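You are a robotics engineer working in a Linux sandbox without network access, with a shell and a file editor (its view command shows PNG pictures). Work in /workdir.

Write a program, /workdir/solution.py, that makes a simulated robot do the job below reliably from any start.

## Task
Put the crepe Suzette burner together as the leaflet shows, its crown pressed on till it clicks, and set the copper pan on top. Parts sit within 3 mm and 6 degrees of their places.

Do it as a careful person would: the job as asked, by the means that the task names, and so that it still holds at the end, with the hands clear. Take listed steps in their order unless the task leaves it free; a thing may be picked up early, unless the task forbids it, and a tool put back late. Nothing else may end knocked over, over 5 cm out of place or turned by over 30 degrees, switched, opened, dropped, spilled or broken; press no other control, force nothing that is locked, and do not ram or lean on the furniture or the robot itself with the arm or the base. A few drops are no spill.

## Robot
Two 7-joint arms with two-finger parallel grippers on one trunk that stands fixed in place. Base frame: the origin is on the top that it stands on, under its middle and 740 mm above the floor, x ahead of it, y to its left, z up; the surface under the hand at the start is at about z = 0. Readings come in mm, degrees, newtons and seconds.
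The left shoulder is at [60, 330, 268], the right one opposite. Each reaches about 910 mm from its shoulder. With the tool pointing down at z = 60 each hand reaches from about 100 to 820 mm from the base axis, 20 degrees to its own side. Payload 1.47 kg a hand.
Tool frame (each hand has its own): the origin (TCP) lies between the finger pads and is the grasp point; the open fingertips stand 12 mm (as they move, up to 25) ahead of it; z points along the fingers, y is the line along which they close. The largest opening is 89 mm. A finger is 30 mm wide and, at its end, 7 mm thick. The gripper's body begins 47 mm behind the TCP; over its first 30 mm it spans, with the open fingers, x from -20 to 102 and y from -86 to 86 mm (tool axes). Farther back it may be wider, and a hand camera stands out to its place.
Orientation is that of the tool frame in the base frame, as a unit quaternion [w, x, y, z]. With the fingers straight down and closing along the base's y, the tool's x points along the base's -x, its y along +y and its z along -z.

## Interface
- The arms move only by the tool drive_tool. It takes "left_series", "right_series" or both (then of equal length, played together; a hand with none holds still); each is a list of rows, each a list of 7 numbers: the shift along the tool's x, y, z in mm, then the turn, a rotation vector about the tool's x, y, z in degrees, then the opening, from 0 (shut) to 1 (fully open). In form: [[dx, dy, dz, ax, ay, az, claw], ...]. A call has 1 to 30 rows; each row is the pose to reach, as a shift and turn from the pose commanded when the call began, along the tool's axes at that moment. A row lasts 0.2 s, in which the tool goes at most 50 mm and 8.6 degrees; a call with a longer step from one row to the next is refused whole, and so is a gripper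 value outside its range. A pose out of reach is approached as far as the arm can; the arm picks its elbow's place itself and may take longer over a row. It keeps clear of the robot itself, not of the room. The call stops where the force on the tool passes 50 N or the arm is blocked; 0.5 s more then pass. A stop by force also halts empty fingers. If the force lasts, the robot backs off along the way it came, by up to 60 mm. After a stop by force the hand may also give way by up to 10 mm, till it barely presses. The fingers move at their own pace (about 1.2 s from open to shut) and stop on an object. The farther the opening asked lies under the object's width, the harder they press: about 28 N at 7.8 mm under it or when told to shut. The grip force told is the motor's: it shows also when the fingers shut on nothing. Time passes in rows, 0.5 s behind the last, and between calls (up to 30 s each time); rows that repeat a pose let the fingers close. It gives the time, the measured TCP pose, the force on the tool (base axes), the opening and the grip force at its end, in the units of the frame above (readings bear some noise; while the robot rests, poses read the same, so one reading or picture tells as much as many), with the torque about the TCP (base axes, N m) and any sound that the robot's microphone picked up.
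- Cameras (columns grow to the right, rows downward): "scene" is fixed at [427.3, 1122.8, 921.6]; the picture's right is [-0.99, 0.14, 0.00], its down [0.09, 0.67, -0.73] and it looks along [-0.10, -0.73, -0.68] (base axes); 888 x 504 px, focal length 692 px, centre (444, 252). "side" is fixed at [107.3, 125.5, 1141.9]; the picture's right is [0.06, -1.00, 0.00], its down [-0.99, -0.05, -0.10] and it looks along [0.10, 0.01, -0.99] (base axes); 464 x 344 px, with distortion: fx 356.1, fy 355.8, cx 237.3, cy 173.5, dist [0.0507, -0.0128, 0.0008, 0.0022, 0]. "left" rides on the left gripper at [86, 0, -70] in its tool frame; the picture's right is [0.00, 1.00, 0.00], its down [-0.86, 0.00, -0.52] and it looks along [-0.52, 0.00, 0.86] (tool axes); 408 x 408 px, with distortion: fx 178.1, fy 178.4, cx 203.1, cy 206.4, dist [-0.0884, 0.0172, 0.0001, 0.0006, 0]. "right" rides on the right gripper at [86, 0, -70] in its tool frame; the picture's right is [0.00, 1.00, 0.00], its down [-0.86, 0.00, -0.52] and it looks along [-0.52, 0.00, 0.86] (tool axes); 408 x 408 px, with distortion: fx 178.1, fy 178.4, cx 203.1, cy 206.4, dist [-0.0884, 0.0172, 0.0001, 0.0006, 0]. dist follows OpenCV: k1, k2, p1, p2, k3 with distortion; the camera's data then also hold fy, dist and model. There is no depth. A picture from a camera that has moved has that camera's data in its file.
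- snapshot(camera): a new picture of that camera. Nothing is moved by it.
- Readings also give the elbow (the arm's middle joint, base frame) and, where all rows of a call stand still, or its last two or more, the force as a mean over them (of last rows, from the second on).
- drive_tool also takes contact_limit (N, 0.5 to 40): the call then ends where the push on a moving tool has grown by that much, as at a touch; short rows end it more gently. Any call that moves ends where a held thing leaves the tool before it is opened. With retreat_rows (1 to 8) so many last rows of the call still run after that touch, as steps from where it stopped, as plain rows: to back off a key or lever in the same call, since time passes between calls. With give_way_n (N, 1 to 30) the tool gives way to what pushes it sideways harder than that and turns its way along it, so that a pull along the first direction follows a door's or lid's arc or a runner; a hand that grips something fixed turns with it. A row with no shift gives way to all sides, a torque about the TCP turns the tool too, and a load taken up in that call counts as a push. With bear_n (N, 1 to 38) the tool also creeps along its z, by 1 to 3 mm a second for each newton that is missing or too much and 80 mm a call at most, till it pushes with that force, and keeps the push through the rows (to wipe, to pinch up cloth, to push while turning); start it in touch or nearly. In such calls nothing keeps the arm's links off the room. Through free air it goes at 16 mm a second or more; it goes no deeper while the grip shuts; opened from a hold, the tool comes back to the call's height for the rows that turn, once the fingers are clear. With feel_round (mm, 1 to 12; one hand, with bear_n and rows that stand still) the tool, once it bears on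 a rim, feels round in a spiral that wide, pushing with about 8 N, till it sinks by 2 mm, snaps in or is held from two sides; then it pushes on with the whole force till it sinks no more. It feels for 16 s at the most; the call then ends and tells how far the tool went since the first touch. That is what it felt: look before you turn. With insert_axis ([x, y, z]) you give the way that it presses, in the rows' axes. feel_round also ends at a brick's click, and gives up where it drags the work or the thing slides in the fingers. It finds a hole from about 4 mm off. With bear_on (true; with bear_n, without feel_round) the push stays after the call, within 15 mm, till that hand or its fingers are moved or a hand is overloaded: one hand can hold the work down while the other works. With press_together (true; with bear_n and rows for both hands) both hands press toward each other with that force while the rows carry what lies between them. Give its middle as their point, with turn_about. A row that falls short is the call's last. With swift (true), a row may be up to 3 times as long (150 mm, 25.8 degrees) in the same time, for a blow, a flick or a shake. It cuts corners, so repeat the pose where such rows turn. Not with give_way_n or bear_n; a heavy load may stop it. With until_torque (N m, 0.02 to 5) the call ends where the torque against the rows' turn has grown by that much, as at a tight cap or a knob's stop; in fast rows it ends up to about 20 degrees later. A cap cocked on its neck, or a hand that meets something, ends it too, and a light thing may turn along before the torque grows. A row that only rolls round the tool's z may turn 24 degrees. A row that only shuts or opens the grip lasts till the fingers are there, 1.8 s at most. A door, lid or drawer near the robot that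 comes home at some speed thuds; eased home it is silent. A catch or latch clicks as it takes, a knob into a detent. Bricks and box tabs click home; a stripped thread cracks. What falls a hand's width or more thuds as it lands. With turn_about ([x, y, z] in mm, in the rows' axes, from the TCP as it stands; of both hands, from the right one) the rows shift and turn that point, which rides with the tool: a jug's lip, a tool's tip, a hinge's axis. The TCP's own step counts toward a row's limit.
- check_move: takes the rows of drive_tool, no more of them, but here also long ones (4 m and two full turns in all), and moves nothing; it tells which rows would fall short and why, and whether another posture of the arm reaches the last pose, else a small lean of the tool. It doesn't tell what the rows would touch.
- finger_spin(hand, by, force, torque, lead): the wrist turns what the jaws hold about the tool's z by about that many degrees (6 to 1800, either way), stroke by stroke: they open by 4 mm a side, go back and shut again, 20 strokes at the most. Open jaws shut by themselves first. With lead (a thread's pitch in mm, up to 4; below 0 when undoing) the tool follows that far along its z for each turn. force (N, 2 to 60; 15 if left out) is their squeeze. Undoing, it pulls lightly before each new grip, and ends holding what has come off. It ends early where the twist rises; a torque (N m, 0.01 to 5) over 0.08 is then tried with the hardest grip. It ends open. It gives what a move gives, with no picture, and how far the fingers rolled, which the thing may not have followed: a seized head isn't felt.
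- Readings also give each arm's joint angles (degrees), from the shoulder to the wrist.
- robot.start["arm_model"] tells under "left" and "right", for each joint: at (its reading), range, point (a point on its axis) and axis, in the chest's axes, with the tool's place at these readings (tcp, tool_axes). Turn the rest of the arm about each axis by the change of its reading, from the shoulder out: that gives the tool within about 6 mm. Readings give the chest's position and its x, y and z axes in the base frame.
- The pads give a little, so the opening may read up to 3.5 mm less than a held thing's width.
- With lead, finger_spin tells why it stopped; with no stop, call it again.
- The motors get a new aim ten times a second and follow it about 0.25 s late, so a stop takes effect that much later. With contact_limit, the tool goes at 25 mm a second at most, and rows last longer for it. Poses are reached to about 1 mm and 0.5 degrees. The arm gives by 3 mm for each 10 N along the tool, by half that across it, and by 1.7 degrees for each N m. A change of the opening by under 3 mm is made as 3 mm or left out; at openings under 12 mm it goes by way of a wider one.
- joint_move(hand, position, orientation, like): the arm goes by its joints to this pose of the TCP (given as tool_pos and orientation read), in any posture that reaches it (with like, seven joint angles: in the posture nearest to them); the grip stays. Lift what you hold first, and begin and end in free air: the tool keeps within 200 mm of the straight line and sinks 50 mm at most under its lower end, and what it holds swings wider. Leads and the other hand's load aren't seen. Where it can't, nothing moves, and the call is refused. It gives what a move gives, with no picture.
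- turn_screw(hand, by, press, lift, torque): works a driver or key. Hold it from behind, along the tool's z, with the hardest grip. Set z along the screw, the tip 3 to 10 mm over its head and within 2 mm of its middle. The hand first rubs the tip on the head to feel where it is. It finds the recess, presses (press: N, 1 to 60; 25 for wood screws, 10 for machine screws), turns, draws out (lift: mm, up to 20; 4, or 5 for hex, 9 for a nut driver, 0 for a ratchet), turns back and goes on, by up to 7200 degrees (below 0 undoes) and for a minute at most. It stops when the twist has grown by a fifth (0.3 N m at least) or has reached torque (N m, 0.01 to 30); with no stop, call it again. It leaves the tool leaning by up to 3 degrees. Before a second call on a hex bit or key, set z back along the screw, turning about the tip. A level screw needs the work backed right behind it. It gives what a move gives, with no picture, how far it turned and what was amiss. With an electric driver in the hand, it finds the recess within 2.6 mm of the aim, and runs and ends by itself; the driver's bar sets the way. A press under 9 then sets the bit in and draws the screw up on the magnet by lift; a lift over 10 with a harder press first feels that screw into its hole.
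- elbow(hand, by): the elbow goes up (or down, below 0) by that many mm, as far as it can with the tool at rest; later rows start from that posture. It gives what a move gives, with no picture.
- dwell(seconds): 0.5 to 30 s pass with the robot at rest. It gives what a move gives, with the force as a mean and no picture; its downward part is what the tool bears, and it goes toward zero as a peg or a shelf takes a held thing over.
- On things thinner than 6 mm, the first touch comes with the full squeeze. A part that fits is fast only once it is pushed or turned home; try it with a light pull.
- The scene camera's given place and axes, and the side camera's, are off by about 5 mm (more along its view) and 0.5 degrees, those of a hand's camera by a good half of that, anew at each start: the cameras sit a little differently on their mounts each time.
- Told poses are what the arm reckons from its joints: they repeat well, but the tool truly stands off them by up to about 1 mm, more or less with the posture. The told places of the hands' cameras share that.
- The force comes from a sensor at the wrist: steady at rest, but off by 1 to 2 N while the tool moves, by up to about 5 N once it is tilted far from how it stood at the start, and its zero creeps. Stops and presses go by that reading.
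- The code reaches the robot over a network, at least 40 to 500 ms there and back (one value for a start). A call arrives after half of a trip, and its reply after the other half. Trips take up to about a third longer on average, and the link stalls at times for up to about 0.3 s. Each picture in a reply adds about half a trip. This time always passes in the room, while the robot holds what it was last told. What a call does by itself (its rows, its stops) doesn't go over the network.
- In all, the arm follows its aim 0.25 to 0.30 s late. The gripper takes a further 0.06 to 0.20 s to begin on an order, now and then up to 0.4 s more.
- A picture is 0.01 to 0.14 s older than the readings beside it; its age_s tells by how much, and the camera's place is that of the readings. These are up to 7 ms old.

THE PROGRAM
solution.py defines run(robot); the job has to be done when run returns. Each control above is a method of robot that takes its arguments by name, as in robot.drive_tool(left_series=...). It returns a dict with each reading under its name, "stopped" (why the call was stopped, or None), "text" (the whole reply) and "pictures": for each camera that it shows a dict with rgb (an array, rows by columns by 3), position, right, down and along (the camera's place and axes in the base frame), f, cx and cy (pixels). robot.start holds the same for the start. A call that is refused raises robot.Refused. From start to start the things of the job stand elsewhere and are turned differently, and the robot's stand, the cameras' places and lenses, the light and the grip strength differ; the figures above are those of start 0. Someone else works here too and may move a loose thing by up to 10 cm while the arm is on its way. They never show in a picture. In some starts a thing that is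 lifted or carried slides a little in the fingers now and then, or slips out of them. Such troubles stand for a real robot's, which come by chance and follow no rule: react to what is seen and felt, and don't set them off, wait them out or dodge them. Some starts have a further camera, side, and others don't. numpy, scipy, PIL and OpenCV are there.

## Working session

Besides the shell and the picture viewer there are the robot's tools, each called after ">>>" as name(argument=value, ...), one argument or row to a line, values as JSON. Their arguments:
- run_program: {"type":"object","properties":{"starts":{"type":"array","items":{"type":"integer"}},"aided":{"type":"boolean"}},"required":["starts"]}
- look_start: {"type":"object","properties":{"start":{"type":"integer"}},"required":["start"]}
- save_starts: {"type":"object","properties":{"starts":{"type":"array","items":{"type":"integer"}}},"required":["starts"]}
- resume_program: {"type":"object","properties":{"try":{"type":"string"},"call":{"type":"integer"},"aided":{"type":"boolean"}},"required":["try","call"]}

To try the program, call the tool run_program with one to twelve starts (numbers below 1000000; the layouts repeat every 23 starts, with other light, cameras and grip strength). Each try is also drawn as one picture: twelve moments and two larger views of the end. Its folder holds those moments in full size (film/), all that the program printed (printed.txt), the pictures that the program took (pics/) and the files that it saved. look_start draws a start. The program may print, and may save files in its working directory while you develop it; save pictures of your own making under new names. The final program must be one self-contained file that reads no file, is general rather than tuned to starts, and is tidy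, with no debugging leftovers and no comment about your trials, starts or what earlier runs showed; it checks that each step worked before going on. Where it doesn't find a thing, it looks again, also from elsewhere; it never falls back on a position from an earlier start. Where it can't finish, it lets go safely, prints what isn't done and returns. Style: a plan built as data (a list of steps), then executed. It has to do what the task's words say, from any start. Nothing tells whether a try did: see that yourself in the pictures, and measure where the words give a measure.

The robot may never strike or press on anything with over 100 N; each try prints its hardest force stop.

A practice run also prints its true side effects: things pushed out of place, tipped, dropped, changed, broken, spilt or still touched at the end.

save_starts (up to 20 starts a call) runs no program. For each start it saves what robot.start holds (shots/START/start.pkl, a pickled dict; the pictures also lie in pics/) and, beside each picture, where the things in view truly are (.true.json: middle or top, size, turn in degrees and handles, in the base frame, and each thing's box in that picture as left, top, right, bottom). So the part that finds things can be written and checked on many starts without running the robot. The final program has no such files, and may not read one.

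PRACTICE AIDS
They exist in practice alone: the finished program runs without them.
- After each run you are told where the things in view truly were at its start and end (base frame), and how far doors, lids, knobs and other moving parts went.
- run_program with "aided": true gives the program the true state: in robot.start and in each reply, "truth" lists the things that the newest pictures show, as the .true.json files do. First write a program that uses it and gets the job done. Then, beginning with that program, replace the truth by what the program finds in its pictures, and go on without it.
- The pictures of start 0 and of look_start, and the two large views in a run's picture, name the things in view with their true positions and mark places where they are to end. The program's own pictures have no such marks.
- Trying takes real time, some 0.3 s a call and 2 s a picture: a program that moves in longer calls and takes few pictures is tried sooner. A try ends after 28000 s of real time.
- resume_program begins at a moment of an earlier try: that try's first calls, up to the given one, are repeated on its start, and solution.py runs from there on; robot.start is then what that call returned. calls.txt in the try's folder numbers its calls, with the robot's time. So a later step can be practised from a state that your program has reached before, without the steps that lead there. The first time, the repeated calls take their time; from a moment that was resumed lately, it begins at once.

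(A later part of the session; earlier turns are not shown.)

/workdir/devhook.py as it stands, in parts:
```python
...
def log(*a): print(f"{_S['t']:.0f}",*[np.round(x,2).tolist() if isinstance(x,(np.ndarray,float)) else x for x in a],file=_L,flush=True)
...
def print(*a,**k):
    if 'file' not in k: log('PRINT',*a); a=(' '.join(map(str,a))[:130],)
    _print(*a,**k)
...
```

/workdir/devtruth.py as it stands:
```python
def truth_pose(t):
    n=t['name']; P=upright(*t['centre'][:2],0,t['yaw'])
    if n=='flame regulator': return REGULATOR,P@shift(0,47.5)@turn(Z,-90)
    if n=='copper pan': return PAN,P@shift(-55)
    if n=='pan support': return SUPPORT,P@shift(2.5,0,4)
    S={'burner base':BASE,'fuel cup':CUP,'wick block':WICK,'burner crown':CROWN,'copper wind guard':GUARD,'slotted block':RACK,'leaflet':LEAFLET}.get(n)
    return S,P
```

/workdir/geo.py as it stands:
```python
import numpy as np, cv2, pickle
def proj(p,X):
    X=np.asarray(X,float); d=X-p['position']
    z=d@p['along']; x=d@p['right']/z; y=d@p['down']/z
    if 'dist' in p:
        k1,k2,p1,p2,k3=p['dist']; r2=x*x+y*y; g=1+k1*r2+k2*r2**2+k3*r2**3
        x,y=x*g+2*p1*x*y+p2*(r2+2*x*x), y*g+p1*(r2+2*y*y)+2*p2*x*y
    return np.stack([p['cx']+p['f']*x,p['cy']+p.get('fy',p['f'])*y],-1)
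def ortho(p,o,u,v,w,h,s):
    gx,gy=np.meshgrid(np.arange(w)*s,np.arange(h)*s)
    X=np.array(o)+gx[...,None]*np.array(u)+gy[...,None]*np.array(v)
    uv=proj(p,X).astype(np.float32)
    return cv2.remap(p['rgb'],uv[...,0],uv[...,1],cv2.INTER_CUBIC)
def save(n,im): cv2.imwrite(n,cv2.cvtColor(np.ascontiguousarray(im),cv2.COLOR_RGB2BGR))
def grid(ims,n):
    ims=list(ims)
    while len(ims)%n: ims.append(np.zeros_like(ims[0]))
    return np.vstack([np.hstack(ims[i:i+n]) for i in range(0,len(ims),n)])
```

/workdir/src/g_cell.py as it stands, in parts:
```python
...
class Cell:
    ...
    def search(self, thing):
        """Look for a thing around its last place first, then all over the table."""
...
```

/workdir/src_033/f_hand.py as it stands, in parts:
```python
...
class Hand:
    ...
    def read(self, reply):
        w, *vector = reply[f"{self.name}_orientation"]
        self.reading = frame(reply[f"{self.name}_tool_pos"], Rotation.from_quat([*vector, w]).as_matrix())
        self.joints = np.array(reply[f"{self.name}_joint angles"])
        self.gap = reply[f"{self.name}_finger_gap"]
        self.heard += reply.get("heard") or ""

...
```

```bash
cd /workdir; cat devhook.py; cat dev.py; cat mkres.py; ls runs/035_start42; cut -c1-230 runs/035_start42/log.txt | head -120
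```

```text
import pickle,time,traceback
np.set_printoptions(suppress=True,linewidth=200,precision=1)
_L=open('log.txt','w'); _S=dict(n=0,truth=[],t=0,cell=None,views={})
def log(*a): print(f"{_S['t']:.0f}",*[np.round(x,2).tolist() if isinstance(x,(np.ndarray,float)) else x for x in a],file=_L,flush=True)
_print=print
def print(*a,**k):
    if 'file' not in k: log('PRINT',*a); a=(' '.join(map(str,a))[:130],)
    _print(*a,**k)
def _true(shape,pose):
    c=[]
    for t in _S['truth']:
        try: S,P=truth_pose(t)
        except Exception: continue
        if S and S.name==shape.name: c.append((length(P[:2,3]-pose[:2,3]),P,t))
    if not c: return ''
    _,P,t=min(c,key=lambda k:k[0]); z=t['foot_top_z'][0]
    return f"err[{pose[0,3]-P[0,3]:.1f} {pose[1,3]-P[1,3]:.1f} z{pose[2,3]:.1f}/{z} y{float(wrap(yaw_of(pose)-yaw_of(P),shape.period)) if shape.period else 0:.1f} t{lean_of(pose):.1f}/{t['tilt']}]"
_fit=fit
def fit(shape,pose,views,spread,screens=(),pivot=None,hunt=True):
    t=time.time(); f=_fit(shape,pose,views,spread,screens,pivot,hunt)
    log(f"  fit {shape.name.split()[-1]} v{[getattr(v,'n','s') for v in views]} s{f.score:.2f} e{f.extent:.0f} d{to_twist(inverse(pose)@f.pose).round(1).tolist()}",_true(shape,f.pose),f'{time.time()-t:.1f}s')
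    return f
_mounting=mounting
def mounting(*a):
    r=_mounting(*a); log('  mount',to_twist(r[0]),'score',r[2],_true(a[0],r[1])); return r
_cand=Chart.candidates
def _c(self,shape,allowed,count):
    r=_cand(self,shape,allowed,count); log(f'  cand {shape.name.split()[-1]} l{r[0][1]:.2f}',r[0][0][:2,3],_true(shape,r[0][0])); return r
Chart.candidates=_c
_view=Cell.view
def _v(self,camera,picture):
    v=_view(self,camera,picture); _S['n']+=1; v.n=_S['n']
    h=[h for h in self.hands if h.name==camera]
    pickle.dump(dict(picture,camera=camera,tool=v.tool,gap=h[0].gap if h else 89,mount=inverse(v.told)@v.pose,arms=[(k.joints,k.gap) for k in self.hands],truth=_S.get('last'),
        things=[(t.shape.name,t.pose,'hand' if isinstance(t.bearer,Hand) else t.bearer and t.bearer.shape.name) for t in self.things]),open(f'v{v.n}.pkl','wb'))
    return v
Cell.view=_v
_easiest=Hold.easiest.__func__
def _ea(cls,*a):
    c=_easiest(cls,*a)
    if not c: log('--- no choice'); return c
    log('--- choice',c.hand.name,'cost',c.cost,'grasp',[id(g) for g in c.part.shape.grasps].index(id(c.grasp)),'tilt',180-lean_of(c.grasp.tool)); return c
Hold.easiest=classmethod(_ea)
_co=carry_out
def carry_out(step,cell):
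    log('=====',step.title); r=_co(step,cell)
    if isinstance(step,Fitting) and r: log('DONE',step.shape.name.split()[-1],to_twist(inverse(step.seat)@step.hold.part.local).round(1),_true(step.shape,step.hold.part.pose),step.hold.hand.heard)
    return r
_mis=Fitting.misfit
def _m(self,cell):
    o=_mis(self,cell); log('MISFIT',self.shape.name.split()[-1],(self.hold.part.pose-self.place(cell).pose)[:3,3],_true(self.shape,self.hold.part.pose),_true(BASE,cell.thing(BASE).pose)); return o
Fitting.misfit=_m
_plain=plainest
def plainest(fits,*a):
    f=_plain(fits,*a)
    if len(fits)>1: log('  plain',[k is f for k in fits].index(True))
    return f
_lk=Hold.look
def _l(self,*a):
    v=_lk(self,*a); log('  held z',self.part.pose[2,3],'off',to_twist(self.part.local@self.grasp.tool).round(1)); return v
Hold.look=_l
class _R:
    def __init__(s,r): s.r=r; s.Refused=r.Refused; s.start=r.start; s.take(r.start)
    def take(s,r):
        _S['t']=r.get('time') or _S['t']
        if r.get('truth') and r.get('pictures'):
            _S['last']=r['truth']; names={t['name'] for t in r['truth']}
            _S['truth']=[t for t in _S['truth'] if t['name'] not in names]+list(r['truth'])
    def __getattr__(s,n):
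        def f(**k):
            h=k.get('hand') or [q[:-7] for q in list(k)+['right_series'] if q.endswith('_series')][0]
            try: r=getattr(s.r,n)(**k)
            except s.Refused as e: log('REFUSED',n,h,np.round(k.get('like',[])),str(e)[:200]); raise
            s.take(r)
            if n!='snapshot': log(n[:5],h[:1],np.round(r[h+'_tool_pos'],1),'F',np.round(r[h+'_force']),'gap',r[h+'_finger_gap'],*(['q',np.round(r[h+'_joint angles']).astype(int),'dq',abs(np.subtract(r[h+'_joint angles'],k['like'])).max()] if n=='joint_move' else []),'STOP '+r['stopped'][:60] if r['stopped'] else '','HEARD '+str(r['heard']) if r.get('heard') else '')
            return r
        return f
_run=run
def run(robot):
    try: _run(_R(robot))
    except Exception: log(traceback.format_exc()); _print(traceback.format_exc()[-300:])
import pickle,time,sys,glob,os
exec(''.join(open(f).read() for f in sorted(glob.glob('src/[a-e]_*.py'))+['devtruth.py']))
from show_truth import truth
from geo import save,grid
from meas import pack
np.set_printoptions(suppress=True,linewidth=200,precision=2)
ST0=pickle.load(open('shots/0/start.pkl','rb')); ARMS={h:Arm(h,ST0) for h in('left','right')}
FIXED=np.vstack([b.balls() for b in POLE+ARMS['left'].column+ARMS['right'].column])
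def start_view(st,cam):
    B=[FIXED]
    for h,a in ARMS.items():
        c,r=a.balls(st[h+'_joint angles'],gripper_balls(89)); b=np.c_[c,r]; B.append(b[:10] if h==cam else b)
    return View(st['pictures'][cam],np.eye(4),np.vstack(B),ARMS[cam].tool(st[cam+'_joint angles']) if cam in ARMS else None)
def load(run,n,mount=np.eye(4)):
    p=pickle.load(open(f'runs/{run}/{n}.pkl','rb')); v=View(p,mount,FIXED,p['tool'],p['gap']); v.p=p
    v.hand=min(ARMS,key=lambda h:length(ARMS[h].tool(p['joints'])[:3,3]-p['tool'][:3,3])); return v
def draw(v,items,zoom=2,crop=True,label=''):
    im=cv2.resize((255*np.clip(v.rgb/215.,0,1)**.75).astype(np.uint8),None,fx=zoom,fy=zoom,interpolation=cv2.INTER_CUBIC); U=[]
    for shape,pose,screens in items:
        E=v.visible(shape,pose,screens)
        if len(E)<2: continue
        uv,st=v.project(inverse(v.pose)@pose,E); n=st[:,::-1]*(1,-1)/length(st)[:,None]; o,d=v.seek(uv,n,1.25); U.append(uv)
        for q,ok in zip(uv,(d>0)&(abs(o)<.6)): cv2.circle(im,np.int32(((q+.5)*zoom-.5)*16),9,(0,255,0) if ok else (255,0,0),-1,cv2.LINE_AA,4)
    if crop and U:
        U=np.vstack(U); lo=np.maximum((U.min(0)-12)*zoom,0).astype(int); hi=((U.max(0)+12)*zoom).astype(int); im=np.ascontiguousarray(im[lo[1]:hi[1],lo[0]:hi[0]])
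    cv2.putText(im,label,(2,12),0,.45,(255,0,255),1); return im
def err(shape,P,T):
    d=to_twist(inverse(T)@P)
    if shape.period==0: d=np.r_[P[:3,3]-T[:3,3],lean_of(P),0,0]
    else: d[5]=wrap(d[5],shape.period)
    return d.round(1)
exec(''.join(open(f).read() for f in sorted(glob.glob('src/[f-i]_*.py'))))
SH={s.name:s for s in (BASE,CUP,WICK,CROWN,REGULATOR,GUARD,SUPPORT,RACK,PAN,LEAFLET)}
class Fake:
    start=ST0
def replay(run,n):
    p=pickle.load(open(f'runs/{run}/v{n}.pkl','rb')); c=Cell(Fake)
    for h,(q,g) in zip(c.hands,p['arms']):
        h.joints,h.gap,h.reading=q,g,h.arm.tool(q)
        if h.name==p['camera']: h.reading=p["tool"]; h.mount=p['mount']
    for name,P,b in p['things']: c.things.append(Thing(SH[name],P))
    for t,(name,P,b) in zip(c.things,p['things']):
        if b=='hand': h=min(c.hands,key=lambda h:length((h.pose-P)[:3,3])); h.load=t; t.ride_on(h)
        elif b: t.ride_on(c.thing(SH[b]))
    v=c.view(p['camera'],p); v.p=p; return c,v
def true_of(v,shape,near=None):
    T=[(P,t) for t in v.p['truth'] for S,P in [truth_pose(t)] if S is shape]
    return T[0][0] if near is None else min(T,key=lambda k:length((k[0]-near)[:2,3]))[0]
# mkres.py RUN N : harness that restores the cell from a saved view and goes on with the plan
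import pickle,sys,glob,numpy as np
run,n=sys.argv[1],int(sys.argv[2]); p=pickle.load(open(f'runs/{run}/v{n}.pkl','rb')); M={}
for k in range(1,n+1):
    q=pickle.load(open(f'runs/{run}/v{k}.pkl','rb'))
    if q['tool'] is not None and not np.allclose(q['mount'],np.eye(4)): M[q['camera']]=np.round(q['mount'],5).tolist()
st=pickle.load(open('shots/0/start.pkl','rb'))
AM={h:{k:np.asarray(v).tolist() for k,v in m.items()} for h,m in st['arm_model'].items()}
T=[(a,np.round(P,5).tolist(),b) for a,P,b in p['things']]
open('res.py','w').write(f'''
_AM={AM}; _M={M}; _T={T}
def _run(robot):
    robot.start=dict(robot.start,arm_model=_AM,pictures=dict(scene=0)); c=Cell(robot); SH={{s.name:s for s in (BASE,CUP,WICK,CROWN,REGULATOR,GUARD,SUPPORT,RACK,PAN,LEAFLET)}}
    c.things=[Thing(SH[a],np.array(P)) for a,P,b in _T]
    for t,(a,P,b) in zip(c.things,_T):
        if b and b!='hand': t.ride_on(c.thing(SH[b])); t.fitted=b=='burner base'
    for h in c.hands: h.mount=np.array(_M[h.name]) if h.name in _M else None; h.opening=h.gap
    plan=build_plan(); F=[i for i,s in enumerate(plan) if isinstance(s,Fitting)]
    loose=[t for t in c.things if t.shape is SUPPORT and not t.bearer]
    if loose: c.things=[t for t in c.things if t.shape is not SUPPORT or t.fitted or not t.bearer]
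    for s in plan[F[sum(t.fitted for t in c.things)]:][:{sys.argv[3] if len(sys.argv)>3 else 1}]:
        if not carry_out(s,c): break
''')
calls.txt
film
film.png
log.txt
pics
printed.txt
solution.py
v1.pkl
v10.pkl
v11.pkl
v12.pkl
v13.pkl
v14.pkl
v15.pkl
v16.pkl
v17.pkl
v18.pkl
v19.pkl
v2.pkl
v20.pkl
v21.pkl
v22.pkl
v23.pkl
v24.pkl
v25.pkl
v26.pkl
v27.pkl
v28.pkl
v29.pkl
v3.pkl
v30.pkl
v31.pkl
v32.pkl
v33.pkl
v34.pkl
v35.pkl
v36.pkl
v37.pkl
v38.pkl
v39.pkl
v4.pkl
v40.pkl
v5.pkl
v6.pkl
v7.pkl
v8.pkl
v9.pkl
441 ===== set the pan on top
441 --- choice right cost 13.84 grasp 3 tilt 39.8
445 joint l [202.5, 533.2, 343.2] F [1.0, 0.0, 0.0] gap 20.0 q [-54, -45, -1, 135, -1, 90, 1] dq 1.4  
447 joint r [393.2, -268.6, 308.2] F [-0.0, -0.0, 0.0] gap 88.8 q [1, -33, 6, 135, 7, 72, -20] dq 0.43  
449 joint r [186.3, 67.6, 265.1] F [0.0, -0.0, 0.0] gap 88.8 q [55, -21, 12, 135, 16, 54, -41] dq 0.73  
449   fit base v[1] s0.66 e1189 d[0.7, -1.5, -1.4, -0.2, -0.1, 0.3] err[-0.3 2.2 z-1.4/0.0 y1.3 t0.2/0] 0.5s
454 joint r [119.0, -44.1, 205.7] F [0.0, 0.0, 0.0] gap 88.8 q [73, -36, 4, 153, 4, 62, 78] dq 2.91  
456 joint r [143.5, 133.1, 184.8] F [-0.0, 0.0, 0.0] gap 88.8 q [79, 3, 1, 121, 0, 56, 100] dq 1.26  
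456   fit base v[2] s0.67 e1405 d[-0.1, 2.3, -2.2, -0.3, -0.2, 0.1] err[1.3 -1.3 z-2.2/0.0 y1.2 t0.3/0] 0.5s
460 joint r [61.0, -95.5, 317.2] F [0.0, 2.0, -0.0] gap 88.8 q [79, -20, -8, 125, 17, 110, -2] dq 1.55  
464 joint r [206.0, 143.9, 185.1] F [0.0, -0.0, 0.0] gap 88.8 q [75, 7, -3, 115, 0, 57, -148] dq 2.6  
464   fit base v[3] s0.66 e1490 d[1.9, 1.5, -2.5, 0.0, -0.2, 0.2] err[-0.9 -0.9 z-2.5/0.0 y1.3 t0.2/0] 0.6s
467 joint r [227.8, 101.5, 265.6] F [-0.0, 0.0, 0.0] gap 88.8 q [73, -2, -4, 114, 0, 69, -91] dq 3.9  
467   fit base v[4] s0.67 e1360 d[1.5, 0.3, -2.5, 0.0, -0.0, 0.3] err[-0.8 0.3 z-2.5/0.0 y1.4 t0.0/0] 0.6s
472 joint r [226.5, 15.8, 239.3] F [0.0, 0.0, 0.0] gap 88.8 q [64, -10, -4, 125, 8, 74, 32] dq 3.07  
473 joint r [149.2, 96.2, 184.7] F [-1.0, 0.0, 0.0] gap 88.8 q [71, -3, 7, 128, 0, 56, 38] dq 7.18  
473   fit base v[5] s0.68 e1492 d[-0.5, 0.9, -2.2, -0.4, -0.2, 0.1] err[1.3 0.1 z-2.2/0.0 y1.2 t0.4/0] 0.6s
473   mount [-1.63, 2.8, -2.91, -0.1, 0.44, -0.33] score 0.65 err[0.3 -0.4 z1.7/0.0 y1.8 t0.2/0]
477 drive r [149.2, 96.0, 184.9] F [0.0, -0.0, 0.0] gap 12.4  
480 joint r [513.0, -148.9, 244.5] F [-1.0, 1.0, 1.0] gap 12.4 q [27, -16, -9, 146, -56, 9, -5] dq 0.69  
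482 joint r [376.4, -323.3, 216.8] F [-0.0, 1.0, 1.0] gap 12.4 q [-18, -28, -25, 165, -113, -37, -49] dq 0.27  
484 joint r [313.8, -419.7, 138.3] F [0.0, 0.0, 0.0] gap 12.4 q [-30, 9, -31, 144, -132, -60, -63] dq 1.88  
484   fit pan v[6] s0.54 e672 d[3.7, 2.0, 0.1, 0.0, 0.0, -0.9] err[-0.7 0.0 z0.1/0.0 y0.5 t0.0/0] 0.1s
488 drive r [298.2, -438.9, 54.1] F [0.0, 0.0, 1.0] gap 12.4  
488   fit pan v[7] s0.53 e622 d[1.2, -0.9, 0.9, 0.0, 0.1, 0.5] err[-2.1 0.5 z0.9/0.0 y0.9 t0.1/0] 0.1s
488   fit pan v[6, 7] s0.57 e1292 d[-0.7, 0.9, 1.0, -0.0, 0.1, -0.3] err[-1.2 -0.1 z1.0/0.0 y0.6 t0.1/0] 0.1s
491 drive r [310.3, -422.4, 28.7] F [0.0, -0.0, 1.0] gap 12.4  
493 drive r [310.9, -421.8, 29.4] F [2.0, 1.0, 3.0] gap 4.4  
493   fit pan v[8] s0.54 e584 d[0.5, -0.6, 0.7, 0.1, 0.8, 0.6] err[-0.5 1.4 z2.1/-2.0 y1.3 t0.9/1] 0.1s
493   fit pan v[8] s0.65 e592 d[0.1, -1.9, -0.0, 0.3, 1.4, 0.5] err[-0.6 2.8 z1.4/-2.0 y1.2 t1.5/1] 0.1s
493   fit pan v[8] s0.62 e590 d[0.8, -1.6, 0.3, 0.4, 1.2, 0.4] err[-1.1 2.3 z1.7/-2.0 y1.1 t1.3/1] 0.1s
493   fit pan v[8] s0.58 e588 d[4.1, 2.1, 7.1, -0.0, 1.1, 0.2] err[0.3 2.3 z1.5/-2.0 y0.9 t1.2/1] 0.1s
493   fit pan v[8] s0.31 e583 d[5.2, -1.4, 4.7, -2.5, -1.5, 2.1] err[1.6 10.0 z-7.8/-2.0 y2.8 t2.9/1] 0.1s
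493   fit pan v[8] s0.65 e593 d[0.9, -1.5, 0.3, 0.3, 1.3, 0.3] err[-1.2 2.1 z1.7/-2.0 y1.0 t1.4/1] 0.1s
493   plain 1
493   held z 1.36 off [1.0, -0.7, 1.8, -1.0, -0.5, -1.2]
495 drive r [310.7, -422.8, 57.0] F [0.0, 0.0, -4.0] gap 4.4  
495   fit pan v[9] s0.64 e597 d[0.5, -0.1, -1.0, 0.6, -0.4, 0.3] err[-0.4 2.6 z26.9/25.0 y1.5 t1.3/1] 0.1s
495   fit pan v[9] s0.69 e598 d[0.9, 0.3, -0.8, 0.8, -0.3, 0.1] err[-0.6 2.1 z27.2/25.0 y1.3 t1.5/1] 0.1s
495   fit pan v[9] s0.70 e596 d[0.9, 0.3, -0.7, 0.8, -0.4, 0.1] err[-0.7 2.1 z27.2/25.0 y1.3 t1.5/1] 0.1s
495   fit pan v[9] s0.69 e599 d[5.3, 3.6, 6.2, 0.8, -0.3, 0.2] err[-0.5 2.2 z27.2/25.0 y1.4 t1.5/1] 0.1s
495   fit pan v[9] s0.67 e602 d[9.2, 6.5, 12.9, 0.8, -0.2, 0.3] err[-0.1 2.8 z26.9/25.0 y1.5 t1.6/1] 0.1s
495   fit pan v[9] s0.74 e589 d[2.7, 1.6, 0.1, 0.7, -0.6, 0.1] err[-2.0 0.3 z28.0/25.0 y1.3 t1.2/1] 0.1s
495   plain 1
495   held z 27.21 off [1.3, -0.8, 1.1, -0.3, -0.8, -1.6]
499 joint r [310.0, -391.0, 47.9] F [1.0, 0.0, -4.0] gap 4.4 q [-38, 25, -21, 148, -120, -52, -83] dq 0.29  
500 joint r [354.9, -273.5, 48.0] F [0.0, 0.0, -4.0] gap 4.4 q [-32, 20, -2, 156, -102, -41, -82] dq 0.71  
502 joint r [355.9, -178.6, 48.0] F [1.0, -0.0, -4.0] gap 4.4 q [-26, 17, 13, 165, -74, -36, -92] dq 1.02  
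504 joint r [313.7, -105.3, 113.0] F [1.0, 0.0, -3.0] gap 4.4 q [-22, -11, 32, 172, -72, -36, -59] dq 3.37  
506 joint r [269.7, -35.4, 152.9] F [0.0, -0.0, -4.0] gap 4.4 q [-15, -25, 42, 164, -85, -37, -25] dq 2.74  
508 joint r [181.8, 31.9, 198.5] F [0.0, -0.0, -4.0] gap 4.4 q [-8, -51, 54, 153, -100, -45, 29] dq 2.88  
510 joint r [119.8, 47.0, 192.6] F [0.0, 0.0, -4.0] gap 4.4 q [-5, -71, 61, 147, -103, -54, 58] dq 2.85  
510   fit pan v[10] s0.36 e602 d[0.1, 0.1, 0.3, -0.2, 0.3, -0.0] err[-3.7 3.7 z163.0/156.0 y1.8 t0.2/1] 0.1s
510   fit pan v[10] s0.69 e600 d[-1.2, 1.0, -0.0, 0.7, 0.8, -0.8] err[-2.2 3.0 z162.6/156.0 y1.0 t1.0/1] 0.1s
510   fit pan v[10] s0.68 e598 d[-1.1, 1.1, -0.0, 0.6, 0.8, -0.8] err[-2.2 3.0 z162.6/156.0 y1.0 t1.0/1] 0.1s
510   fit pan v[10] s0.67 e600 d[3.2, 4.0, 6.7, 0.7, 0.8, -0.7] err[-1.9 3.4 z162.5/156.0 y1.1 t1.1/1] 0.1s
510   fit pan v[10] s0.67 e602 d[8.0, 7.3, 13.7, 0.6, 0.8, -0.8] err[-2.0 3.3 z162.5/156.0 y1.0 t1.0/1] 0.1s
510   fit pan v[10] s0.74 e598 d[0.7, 2.3, 0.9, 0.5, 0.4, -0.7] err[-3.8 1.3 z163.5/156.0 y1.1 t0.7/1] 0.1s
510   plain 1
510   held z 162.62 off [1.5, -0.9, 1.6, -0.5, -2.1, -1.6]
510   fit base v[10] s0.38 e558 d[-1.0, -2.0, 0.7, 0.1, -0.0, 5.2] err[0.8 1.7 z0.7/0.0 y7.0 t0.1/0] 0.5s
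514 drive r [126.5, 45.0, 157.4] F [0.0, -0.0, -4.0] gap 4.4  
514   fit pan v[11] s0.67 e600 d[0.0, 0.1, -0.0, -0.0, 0.0, -0.0] err[-2.0 3.3 z127.8/121.0 y0.9 t0.4/1] 0.1s
514   fit pan v[11] s0.66 e600 d[0.0, -0.0, -0.0, -0.1, 0.0, -0.0] err[-2.0 3.4 z127.8/121.0 y0.9 t0.4/1] 0.1s
514   fit pan v[11] s0.65 e601 d[-0.1, -0.1, -0.0, -0.1, 0.0, -0.0] err[-2.0 3.5 z127.8/121.0 y0.9 t0.4/1] 0.1s
514   fit pan v[11] s0.66 e597 d[4.5, 3.1, 6.9, -0.1, 0.0, 0.0] err[-1.9 3.6 z127.7/121.0 y1.0 t0.4/1] 0.1s
514   fit pan v[11] s0.63 e602 d[9.2, 6.3, 13.8, -0.2, 0.1, -0.0] err[-1.9 3.6 z127.7/121.0 y0.9 t0.4/1] 0.1s
514   fit pan v[11] s0.64 e602 d[0.2, 0.1, 0.0, -0.2, 0.0, -0.1] err[-2.1 3.3 z127.8/121.0 y0.8 t0.3/1] 0.1s
514   plain 0
514   held z 127.79 off [1.5, -0.9, 1.6, -0.5, -2.0, -1.6]
514   fit base v[11] s0.34 e414 d[-0.4, 0.8, -0.3, -0.0, 0.0, 1.1] err[1.4 1.1 z-0.3/0.0 y8.1 t0.1/0] 0.5s
517 drive r [129.0, 42.6, 155.9] F [0.0, -0.0, -4.0] gap 4.4  
517   fit pan v[12] s0.67 e601 d[0.0, 0.1, -0.0, -0.0, -0.0, -0.0] err[-2.1 3.1 z126.6/120.0 y1.2 t0.3/1] 0.1s
517   fit pan v[12] s0.66 e601 d[0.2, 0.0, 0.0, -0.2, -0.0, -0.1] err[-2.2 3.1 z126.6/120.0 y1.2 t0.3/1] 0.1s
517   fit pan v[12] s0.67 e601 d[0.0, -0.1, -0.0, -0.1, 0.0, -0.0] err[-2.1 3.3 z126.6/120.0 y1.2 t0.3/1] 0.1s
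517   fit pan v[12] s0.64 e602 d[4.3, 2.8, 6.8, -0.2, 0.1, 0.1] err[-1.9 3.7 z126.4/120.0 y1.3 t0.4/1] 0.1s
517   fit pan v[12] s0.65 e602 d[9.3, 6.2, 13.9, -0.2, 0.1, -0.0] err[-2.0 3.4 z126.5/120.0 y1.2 t0.4/1] 0.1s
517   fit pan v[12] s0.67 e601 d[0.4, 0.2, 0.1, -0.2, -0.0, -0.1] err[-2.4 2.9 z126.7/120.0 y1.1 t0.4/1] 0.1s
517   plain 0
517   held z 126.6 off [1.5, -1.0, 1.6, -0.6, -2.1, -1.6]
517   fit base v[12] s0.34 e399 d[0.1, -0.1, -0.3, -0.1, 0.1, 0.2] err[1.3 1.2 z-0.3/0.0 y8.3 t0.1/0] 0.5s
521 drive r [128.0, 43.4, 144.7] F [0.0, 0.0, -1.0] gap 4.0 STOP stopped in row 7 (right hand): the force on the tool changed 
521   fit pan v[13] s0.30 e595 d[-0.6, 0.2, 1.3, -0.8, 0.5, -0.5] err[-3.4 3.8 z116.9/109.0 y1.8 t1.5/1] 0.1s
521   fit pan v[13] s0.64 e589 d[-0.8, 2.3, 2.3, 0.3, 1.4, -1.2] err[-2.5 1.9 z117.8/109.0 y1.0 t1.8/1] 0.1s
521   fit pan v[13] s0.57 e592 d[0.2, 3.1, 3.2, 0.6, 0.9, -1.3] err[-3.2 0.9 z118.8/109.0 y0.9 t1.3/1] 0.1s
521   fit pan v[13] s0.62 e596 d[3.5, 5.2, 9.1, 0.4, 1.4, -1.1] err[-2.2 2.4 z117.7/109.0 y1.1 t1.8/1] 0.1s
521   fit pan v[13] s0.37 e605 d[5.0, 4.5, 10.6, -1.4, 0.2, -0.2] err[-0.6 7.1 z112.3/109.0 y2.0 t1.9/1] 0.1s
521   fit pan v[13] s0.63 e593 d[-1.8, 1.7, 1.7, -0.0, 1.7, -1.7] err[-1.8 2.8 z117.3/109.0 y0.6 t2.1/1] 0.1s
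521   plain 1
521   held z 117.84 off [1.6, -1.4, 0.4, -1.5, -3.6, -1.3]
523 drive r [130.8, 42.9, 149.9] F [0.0, 0.0, -3.0] gap 4.4  
525 drive r [130.5, 43.2, 145.8] F [0.0, 0.0, -2.0] gap 4.0 STOP stopped in row 5 (right hand): the force on the tool changed 
525   fit pan v[14] s0.39 e588 d[-0.6, 0.9, 0.7, -0.9, 0.1, -0.9] err[-2.6 2.0 z117.7/112.0 y1.3 t1.0/0] 0.1s
525   fit pan v[14] s0.63 e590 d[-0.9, 1.0, 0.4, 0.1, 0.8, -0.9] err[-2.3 1.9 z117.4/112.0 y1.3 t1.1/0] 0.1s
525   fit pan v[14] s0.62 e589 d[-0.9, 1.0, 0.4, 0.1, 0.7, -0.9] err[-2.3 1.9 z117.4/112.0 y1.3 t1.1/0] 0.1s
525   fit pan v[14] s0.60 e591 d[3.1, 3.7, 7.2, 0.3, 0.8, -0.7] err[-1.9 2.6 z117.1/112.0 y1.5 t1.2/0] 0.1s
525   fit pan v[14] s0.62 e593 d[8.0, 7.1, 14.4, 0.1, 0.8, -0.9] err[-2.1 2.2 z117.2/112.0 y1.4 t1.1/0] 0.1s
525   fit pan v[14] s0.67 e588 d[-0.5, 1.4, 0.6, -0.0, 0.7, -1.1] err[-2.6 1.5 z117.5/112.0 y1.2 t1.0/0] 0.1s
525   plain 1
525   held z 117.36 off [2.0, -1.8, 0.7, -2.1, -4.6, -1.0]
528 drive r [129.8, 44.0, 150.2] F [1.0, -0.0, -4.0] gap 4.0  
529 drive r [130.4, 44.6, 145.8] F [1.0, -1.0, -2.0] gap 4.0 STOP stopped in row 5 (right hand): the force on the tool changed 
529   fit pan v[15] s0.41 e585 d[-0.4, 0.7, 0.3, -0.5, -0.1, -0.7] err[-2.3 1.1 z117.5/112.0 y0.6 t1.0/0] 0.1s
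529   fit pan v[15] s0.65 e589 d[-0.6, 1.1, 0.2, 0.4, 0.5, -0.8] err[-2.1 0.8 z117.4/112.0 y0.5 t1.0/0] 0.1s
529   fit pan v[15] s0.65 e588 d[-0.6, 1.0, 0.2, 0.3, 0.5, -0.8] err[-2.0 0.8 z117.4/112.0 y0.5 t1.0/0] 0.1s
529   fit pan v[15] s0.63 e589 d[3.7, 4.0, 7.2, 0.4, 0.6, -0.7] err[-1.9 1.0 z117.3/112.0 y0.6 t1.1/0] 0.1s
529   fit pan v[15] s0.64 e591 d[8.1, 7.1, 14.3, 0.3, 0.6, -0.7] err[-1.8 1.1 z117.3/112.0 y0.6 t1.1/0] 0.1s
529   fit pan v[15] s0.66 e590 d[-0.4, 1.2, 0.3, 0.2, 0.6, -0.8] err[-2.2 0.6 z117.5/112.0 y0.4 t1.1/0] 0.1s
529   plain 1
529   held z 117.43 off [2.3, -2.1, 0.7, -2.3, -5.6, -0.8]
532 drive r [128.5, 42.7, 150.7] F [0.0, 0.0, -4.0] gap 4.0  
533 drive r [128.9, 42.6, 146.2] F [1.0, 0.0, -2.0] gap 4.0 STOP stopped in row 5 (right hand): the force on the tool changed 
533   fit pan v[16] s0.56 e592 d[-0.1, 0.2, 0.3, -0.3, 0.2, -0.2] err[-3.3 1.4 z117.5/112.0 y1.1 t0.9/0] 0.2s
533   fit pan v[16] s0.64 e590 d[0.6, 1.1, 0.9, 0.3, 0.1, -0.4] err[-3.7 0.4 z118.1/112.0 y0.9 t0.7/0] 0.1s
533   fit pan v[16] s0.66 e591 d[-0.2, 0.6, 0.3, 0.2, 0.4, -0.4] err[-3.2 1.1 z117.5/112.0 y0.9 t1.0/0] 0.1s
533   fit pan v[16] s0.64 e594 d[3.9, 3.4, 7.2, 0.2, 0.4, -0.3] err[-2.9 1.5 z117.3/112.0 y1.0 t1.1/0] 0.1s
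533   fit pan v[16] s0.64 e594 d[8.5, 6.8, 14.4, 0.1, 0.4, -0.3] err[-3.0 1.4 z117.4/112.0 y1.0 t1.1/0] 0.1s
533   fit pan v[16] s0.65 e583 d[-0.3, 0.5, 0.2, 0.1, 0.4, -0.4] err[-3.1 1.2 z117.4/112.0 y0.9 t1.0/0] 0.1s
533   plain 1
533   held z 118.11 off [2.8, -2.3, -0.8, -2.2, -6.1, -0.6]
```

```bash
cd /workdir; for r in runs/033_start* runs/02[57]_start*; do python - $r <<'E'
import sys,re
L=open(sys.argv[1]+'/log.txt').read().split('\n')
i=[k for k,l in enumerate(L) if '===== set the pan on top' in l]
if i:
    L=L[i[0]:]
    out=[]
    ch=[l for l in L if '--- choice' in l]
    for k,l in enumerate(L):
        if 'held z' in l:
            p=int(L[k-1].split()[-1]) if 'plain' in L[k-1] else 0
            f=[m for m in L[k-8:k] if 'fit pan' in m][-6:]
            m=re.search(r'err\[(.*?) (.*?) z(.*?)/(.*?) ',f[[0,1,2,5][p]]) if len(f)==6 else None
            if m: out.append(f"({m[1]},{m[2]},{float(m[3])-float(m[4]):.1f})")
    mo=[l for l in open(sys.argv[1]+'/log.txt') if ' mount ' in l]
    print(sys.argv[1][5:],ch[0].split()[3] if ch else '',' '.join(out[:7]))
    for m in mo: print('      ',m.strip()[:110])
E
done
```

```text
033_start41 right (-0.7,1.7,1.4) (-1.0,1.6,0.9) (-1.1,0.9,1.1) (-1.3,1.1,2.5) (-1.4,1.6,4.2)
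       66   mount [0.86, 0.61, 7.39, -0.12, 0.17, 0.46] score 0.62 err[-0.3 0.3 z0.5/0.0 y0.2 t0.1/0]
       246   mount [-3.48, 0.76, -2.34, -0.15, 0.06, -0.27] score 0.69 err[-0.5 0.1 z0.1/0.0 y0.6 t0.1/0]
033_start42 right (-0.0,0.9,2.0) (-0.5,0.7,2.6) (-1.7,1.9,6.2) (-2.0,1.4,6.1) (-1.6,2.6,7.1) (-0.6,2.8,11.1) (-0.9,2.5,5.1)
       81   mount [0.08, 1.88, 1.09, -0.21, 0.15, -0.1] score 0.8 err[0.6 0.8 z0.2/0.0 y0.2 t0.0/0]
       476   mount [-1.5, 2.9, -2.56, -0.05, 0.37, -0.25] score 0.66 err[0.4 -0.4 z1.5/0.0 y1.9 t0.0/0]
033_start43 right (0.3,2.6,0.4) (0.6,2.6,1.3) (-0.4,1.2,1.3) (-0.8,1.7,1.4) (-0.7,1.1,1.7)
       77   mount [1.1, -0.46, -2.97, -0.0, 0.15, -0.09] score 0.7 err[1.0 -0.6 z-0.1/0.0 y0.4 t0.1/0]
       484   mount [1.28, -0.78, 2.87, 0.19, 0.4, -0.23] score 0.56 err[0.6 -0.1 z-0.5/0.0 y0.0 t0.1/0]
033_start44 right (-2.6,-0.3,1.6) (-1.4,0.1,1.3) (1.5,-0.0,3.5) (1.2,0.6,0.5) (-0.1,-0.8,7.1)
       72   mount [0.17, 5.86, -0.04, -0.17, -0.07, -0.01] score 0.7 err[-0.4 1.4 z0.3/0.0 y0.2 t0.1/0]
       433   mount [0.77, -1.12, -1.73, 0.03, 0.13, -0.01] score 0.49 err[-0.8 -0.1 z0.0/0.0 y-0.3 t0.2/0]
033_start45 right (0.2,1.7,1.5) (0.3,2.1,0.6) (0.1,0.5,1.0) (0.1,0.5,1.2) (-0.5,2.0,7.9)
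       79   mount [0.34, -0.06, -1.43, 0.25, 0.11, -0.19] score 0.8 err[-0.4 -0.7 z-0.3/0.0 y-0.2 t0.0/0]
       240   mount [0.33, 0.27, -2.5, -0.04, -0.15, -0.02] score 0.74 err[-0.0 -0.3 z0.5/0.0 y-0.3 t0.1/0]
033_start46 right (-1.5,2.3,-0.1) (-2.7,2.4,-0.4) (-2.9,0.6,2.6) (-2.8,1.7,0.8) (-2.4,1.3,1.5)
       80   mount [-1.15, -1.89, 1.07, -0.2, -0.09, 0.14] score 0.56 err[-0.7 -1.1 z-0.8/0.0 y-0.2 t0.2/0]
       514   mount [0.7, -0.33, -0.58, -0.38, 0.52, -0.2] score 0.78 err[-0.5 -0.1 z0.9/0.0 y-0.1 t0.2/0]
033_start47 right (0.2,2.9,3.0) (0.5,2.3,4.0) (0.6,-1.6,0.9) (0.7,-2.4,1.1) (0.2,-2.2,2.6)
       84   mount [-2.21, -0.36, -1.85, -0.02, 0.08, -0.1] score 0.69 err[0.8 -0.2 z-0.1/0.0 y-0.2 t0.1/0]
       278   mount [0.87, 2.34, -0.03, -0.09, -0.15, 0.14] score 0.8 err[1.1 -0.0 z0.8/0.0 y0.3 t0.3/0]
033_start57 left (1.4,-2.3,0.5) (-0.8,-3.1,-0.5) (-2.6,-0.2,3.2) (-2.3,0.4,1.2) (-3.3,-0.9,0.7)
       75   mount [2.96, -1.48, 4.27, 0.08, 0.28, 0.05] score 0.77 err[-1.3 -0.2 z-0.5/0.0 y-0.6 t0.1/0]
       108   mount [2.72, 2.77, 4.28, 0.17, 0.04, 0.18] score 0.79 err[-0.8 -0.3 z0.7/0.0 y-120.2 t0.1/0]
025_start15 right (0.7,1.5,3.3) (1.1,1.6,4.9) (-1.6,-2.8,0.0) (-1.0,-1.4,0.0) (-0.6,-2.5,1.0)
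       70   mount [0.02, 1.38, 3.88, -0.25, -0.1, 0.22] score 0.82 err[0.2 -0.1 z0.5/0.0 y-0.8 t0.0/0]
       194   mount [-1.58, -3.64, 1.2, -0.36, -0.25, 0.53] score 0.67 err[-0.2 -0.6 z0.4/0.0 y-0.3 t0.0/0]
025_start16 right (-2.7,0.5,4.7) (-2.3,0.7,6.0) (-1.3,0.7,4.8) (-2.0,-0.6,0.8) (-2.4,0.2,3.8)
       71   mount [-1.98, -1.49, 6.89, -0.13, 0.12, 0.13] score 0.7 err[-0.4 0.8 z-0.5/0.0 y0.2 t0.0/0]
       518   mount [-2.45, 4.08, -3.69, 0.03, 0.02, 0.12] score 0.58 err[-1.6 -0.5 z0.2/0.0 y0.6 t0.3/0]
025_start19 right (3.2,2.8,-1.0) (3.2,3.1,0.3) (3.2,1.6,3.5) (2.0,2.5,-0.2) (2.4,1.8,4.5)
       70   mount [2.81, -1.46, 1.58, -0.19, -0.2, 0.19] score 0.86 err[1.1 -0.3 z-0.2/0.0 y0.1 t0.0/0]
       490   mount [-2.85, 3.41, 1.2, -0.23, 0.45, 0.1] score 0.72 err[1.0 0.4 z-0.1/0.0 y0.5 t0.1/0]
025_start20 right (0.3,-0.8,3.0) (0.2,-1.1,1.1) (0.8,-0.5,0.7) (0.5,-0.2,1.7) (0.4,-0.4,2.2) (1.1,0.1,9.5)
       61   mount [-0.05, -2.0, 4.52, -0.23, -0.18, 0.55] score 0.81 err[-0.0 -0.4 z1.0/0.0 y-0.4 t0.2/0]
       420   mount [2.27, 0.61, -0.35, -0.31, 0.23, 0.19] score 0.58 err[-0.5 -0.3 z-0.5/0.0 y-0.3 t0.2/0]
025_start21 left (-1.9,-1.4,1.0) (-1.4,-1.5,-0.2) (-0.2,2.6,6.0) (-0.7,3.0,2.8) (-0.2,4.2,1.5)
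       63   mount [0.75, 2.59, -0.14, -0.1, 0.1, -0.05] score 0.8 err[-1.7 0.7 z0.4/0.0 y-0.1 t0.1/0]
025_start22 right (1.8,4.9,1.1) (0.1,4.7,1.1) (-1.8,2.4,1.4) (-1.8,2.3,1.6) (-0.8,1.8,1.4) (-0.4,1.6,9.1)
       65   mount [0.27, -2.12, 3.01, -0.32, 0.2, -0.13] score 0.75 err[0.2 -0.5 z-0.3/0.0 y-0.4 t0.0/0]
       147   mount [-1.53, -0.15, -6.14, -0.36, 0.1, 0.15] score 0.8 err[0.3 0.4 z1.2/0.0 y-0.3 t0.1/0]
027_start27 right (3.7,1.7,5.8) (4.8,3.5,4.0) (-1.8,3.8,0.1) (-2.3,3.6,-0.8) (-1.4,1.8,3.2)
       84   mount [-0.05, 0.18, 0.67, -0.4, 0.37, 0.14] score 0.89 err[0.1 -0.8 z-0.5/0.0 y0.0 t0.0/0]
       337   mount [0.03, 0.97, -0.46, 0.01, 0.37, -0.39] score 0.68 err[0.2 -0.5 z0.2/0.0 y0.1 t0.2/0]
027_start30 left (-1.0,-2.2,4.7) (0.0,-0.1,5.2) (0.3,-0.6,1.7) (0.6,-0.9,0.0) (-0.1,-0.6,1.2) (0.3,-0.6,4.9)
       144   mount [3.38, 5.56, -1.23, -0.28, 0.08, -0.06] score 0.7 err[0.6 -0.7 z0.4/0.0 y0.3 t0.2/0]
027_start33 right (-1.7,2.6,4.2) (-1.2,1.8,3.4) (-1.4,1.6,0.2) (-0.9,2.4,1.7) (-2.4,0.8,5.0)
       80   mount [2.34, -0.92, -0.98, -0.2, 0.11, 0.58] score 0.73 err[-1.0 -0.0 z-0.2/0.0 y-0.7 t0.1/0]
       131   mount [-0.45, -0.36, -0.88, 0.05, -0.03, -0.15] score 0.79 err[-0.3 0.9 z-0.0/0.0 y-0.1 t0.1/0]
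027_start38 right (-1.4,2.3,3.6) (-1.3,2.2,4.1) (-1.3,-1.8,2.0) (-1.3,-1.8,0.3) (-1.2,-2.0,0.0) (-1.0,-2.8,1.4)
       75   mount [-2.45, -1.0, 5.62, 0.08, 0.33, 0.1] score 0.85 err[-0.1 -0.3 z1.0/0.0 y-0.5 t0.1/0]
       188   mount [0.12, -4.73, -1.39, -0.35, -0.02, 0.28] score 0.68 err[-0.3 0.1 z-0.1/0.0 y0.1 t0.1/0]
```

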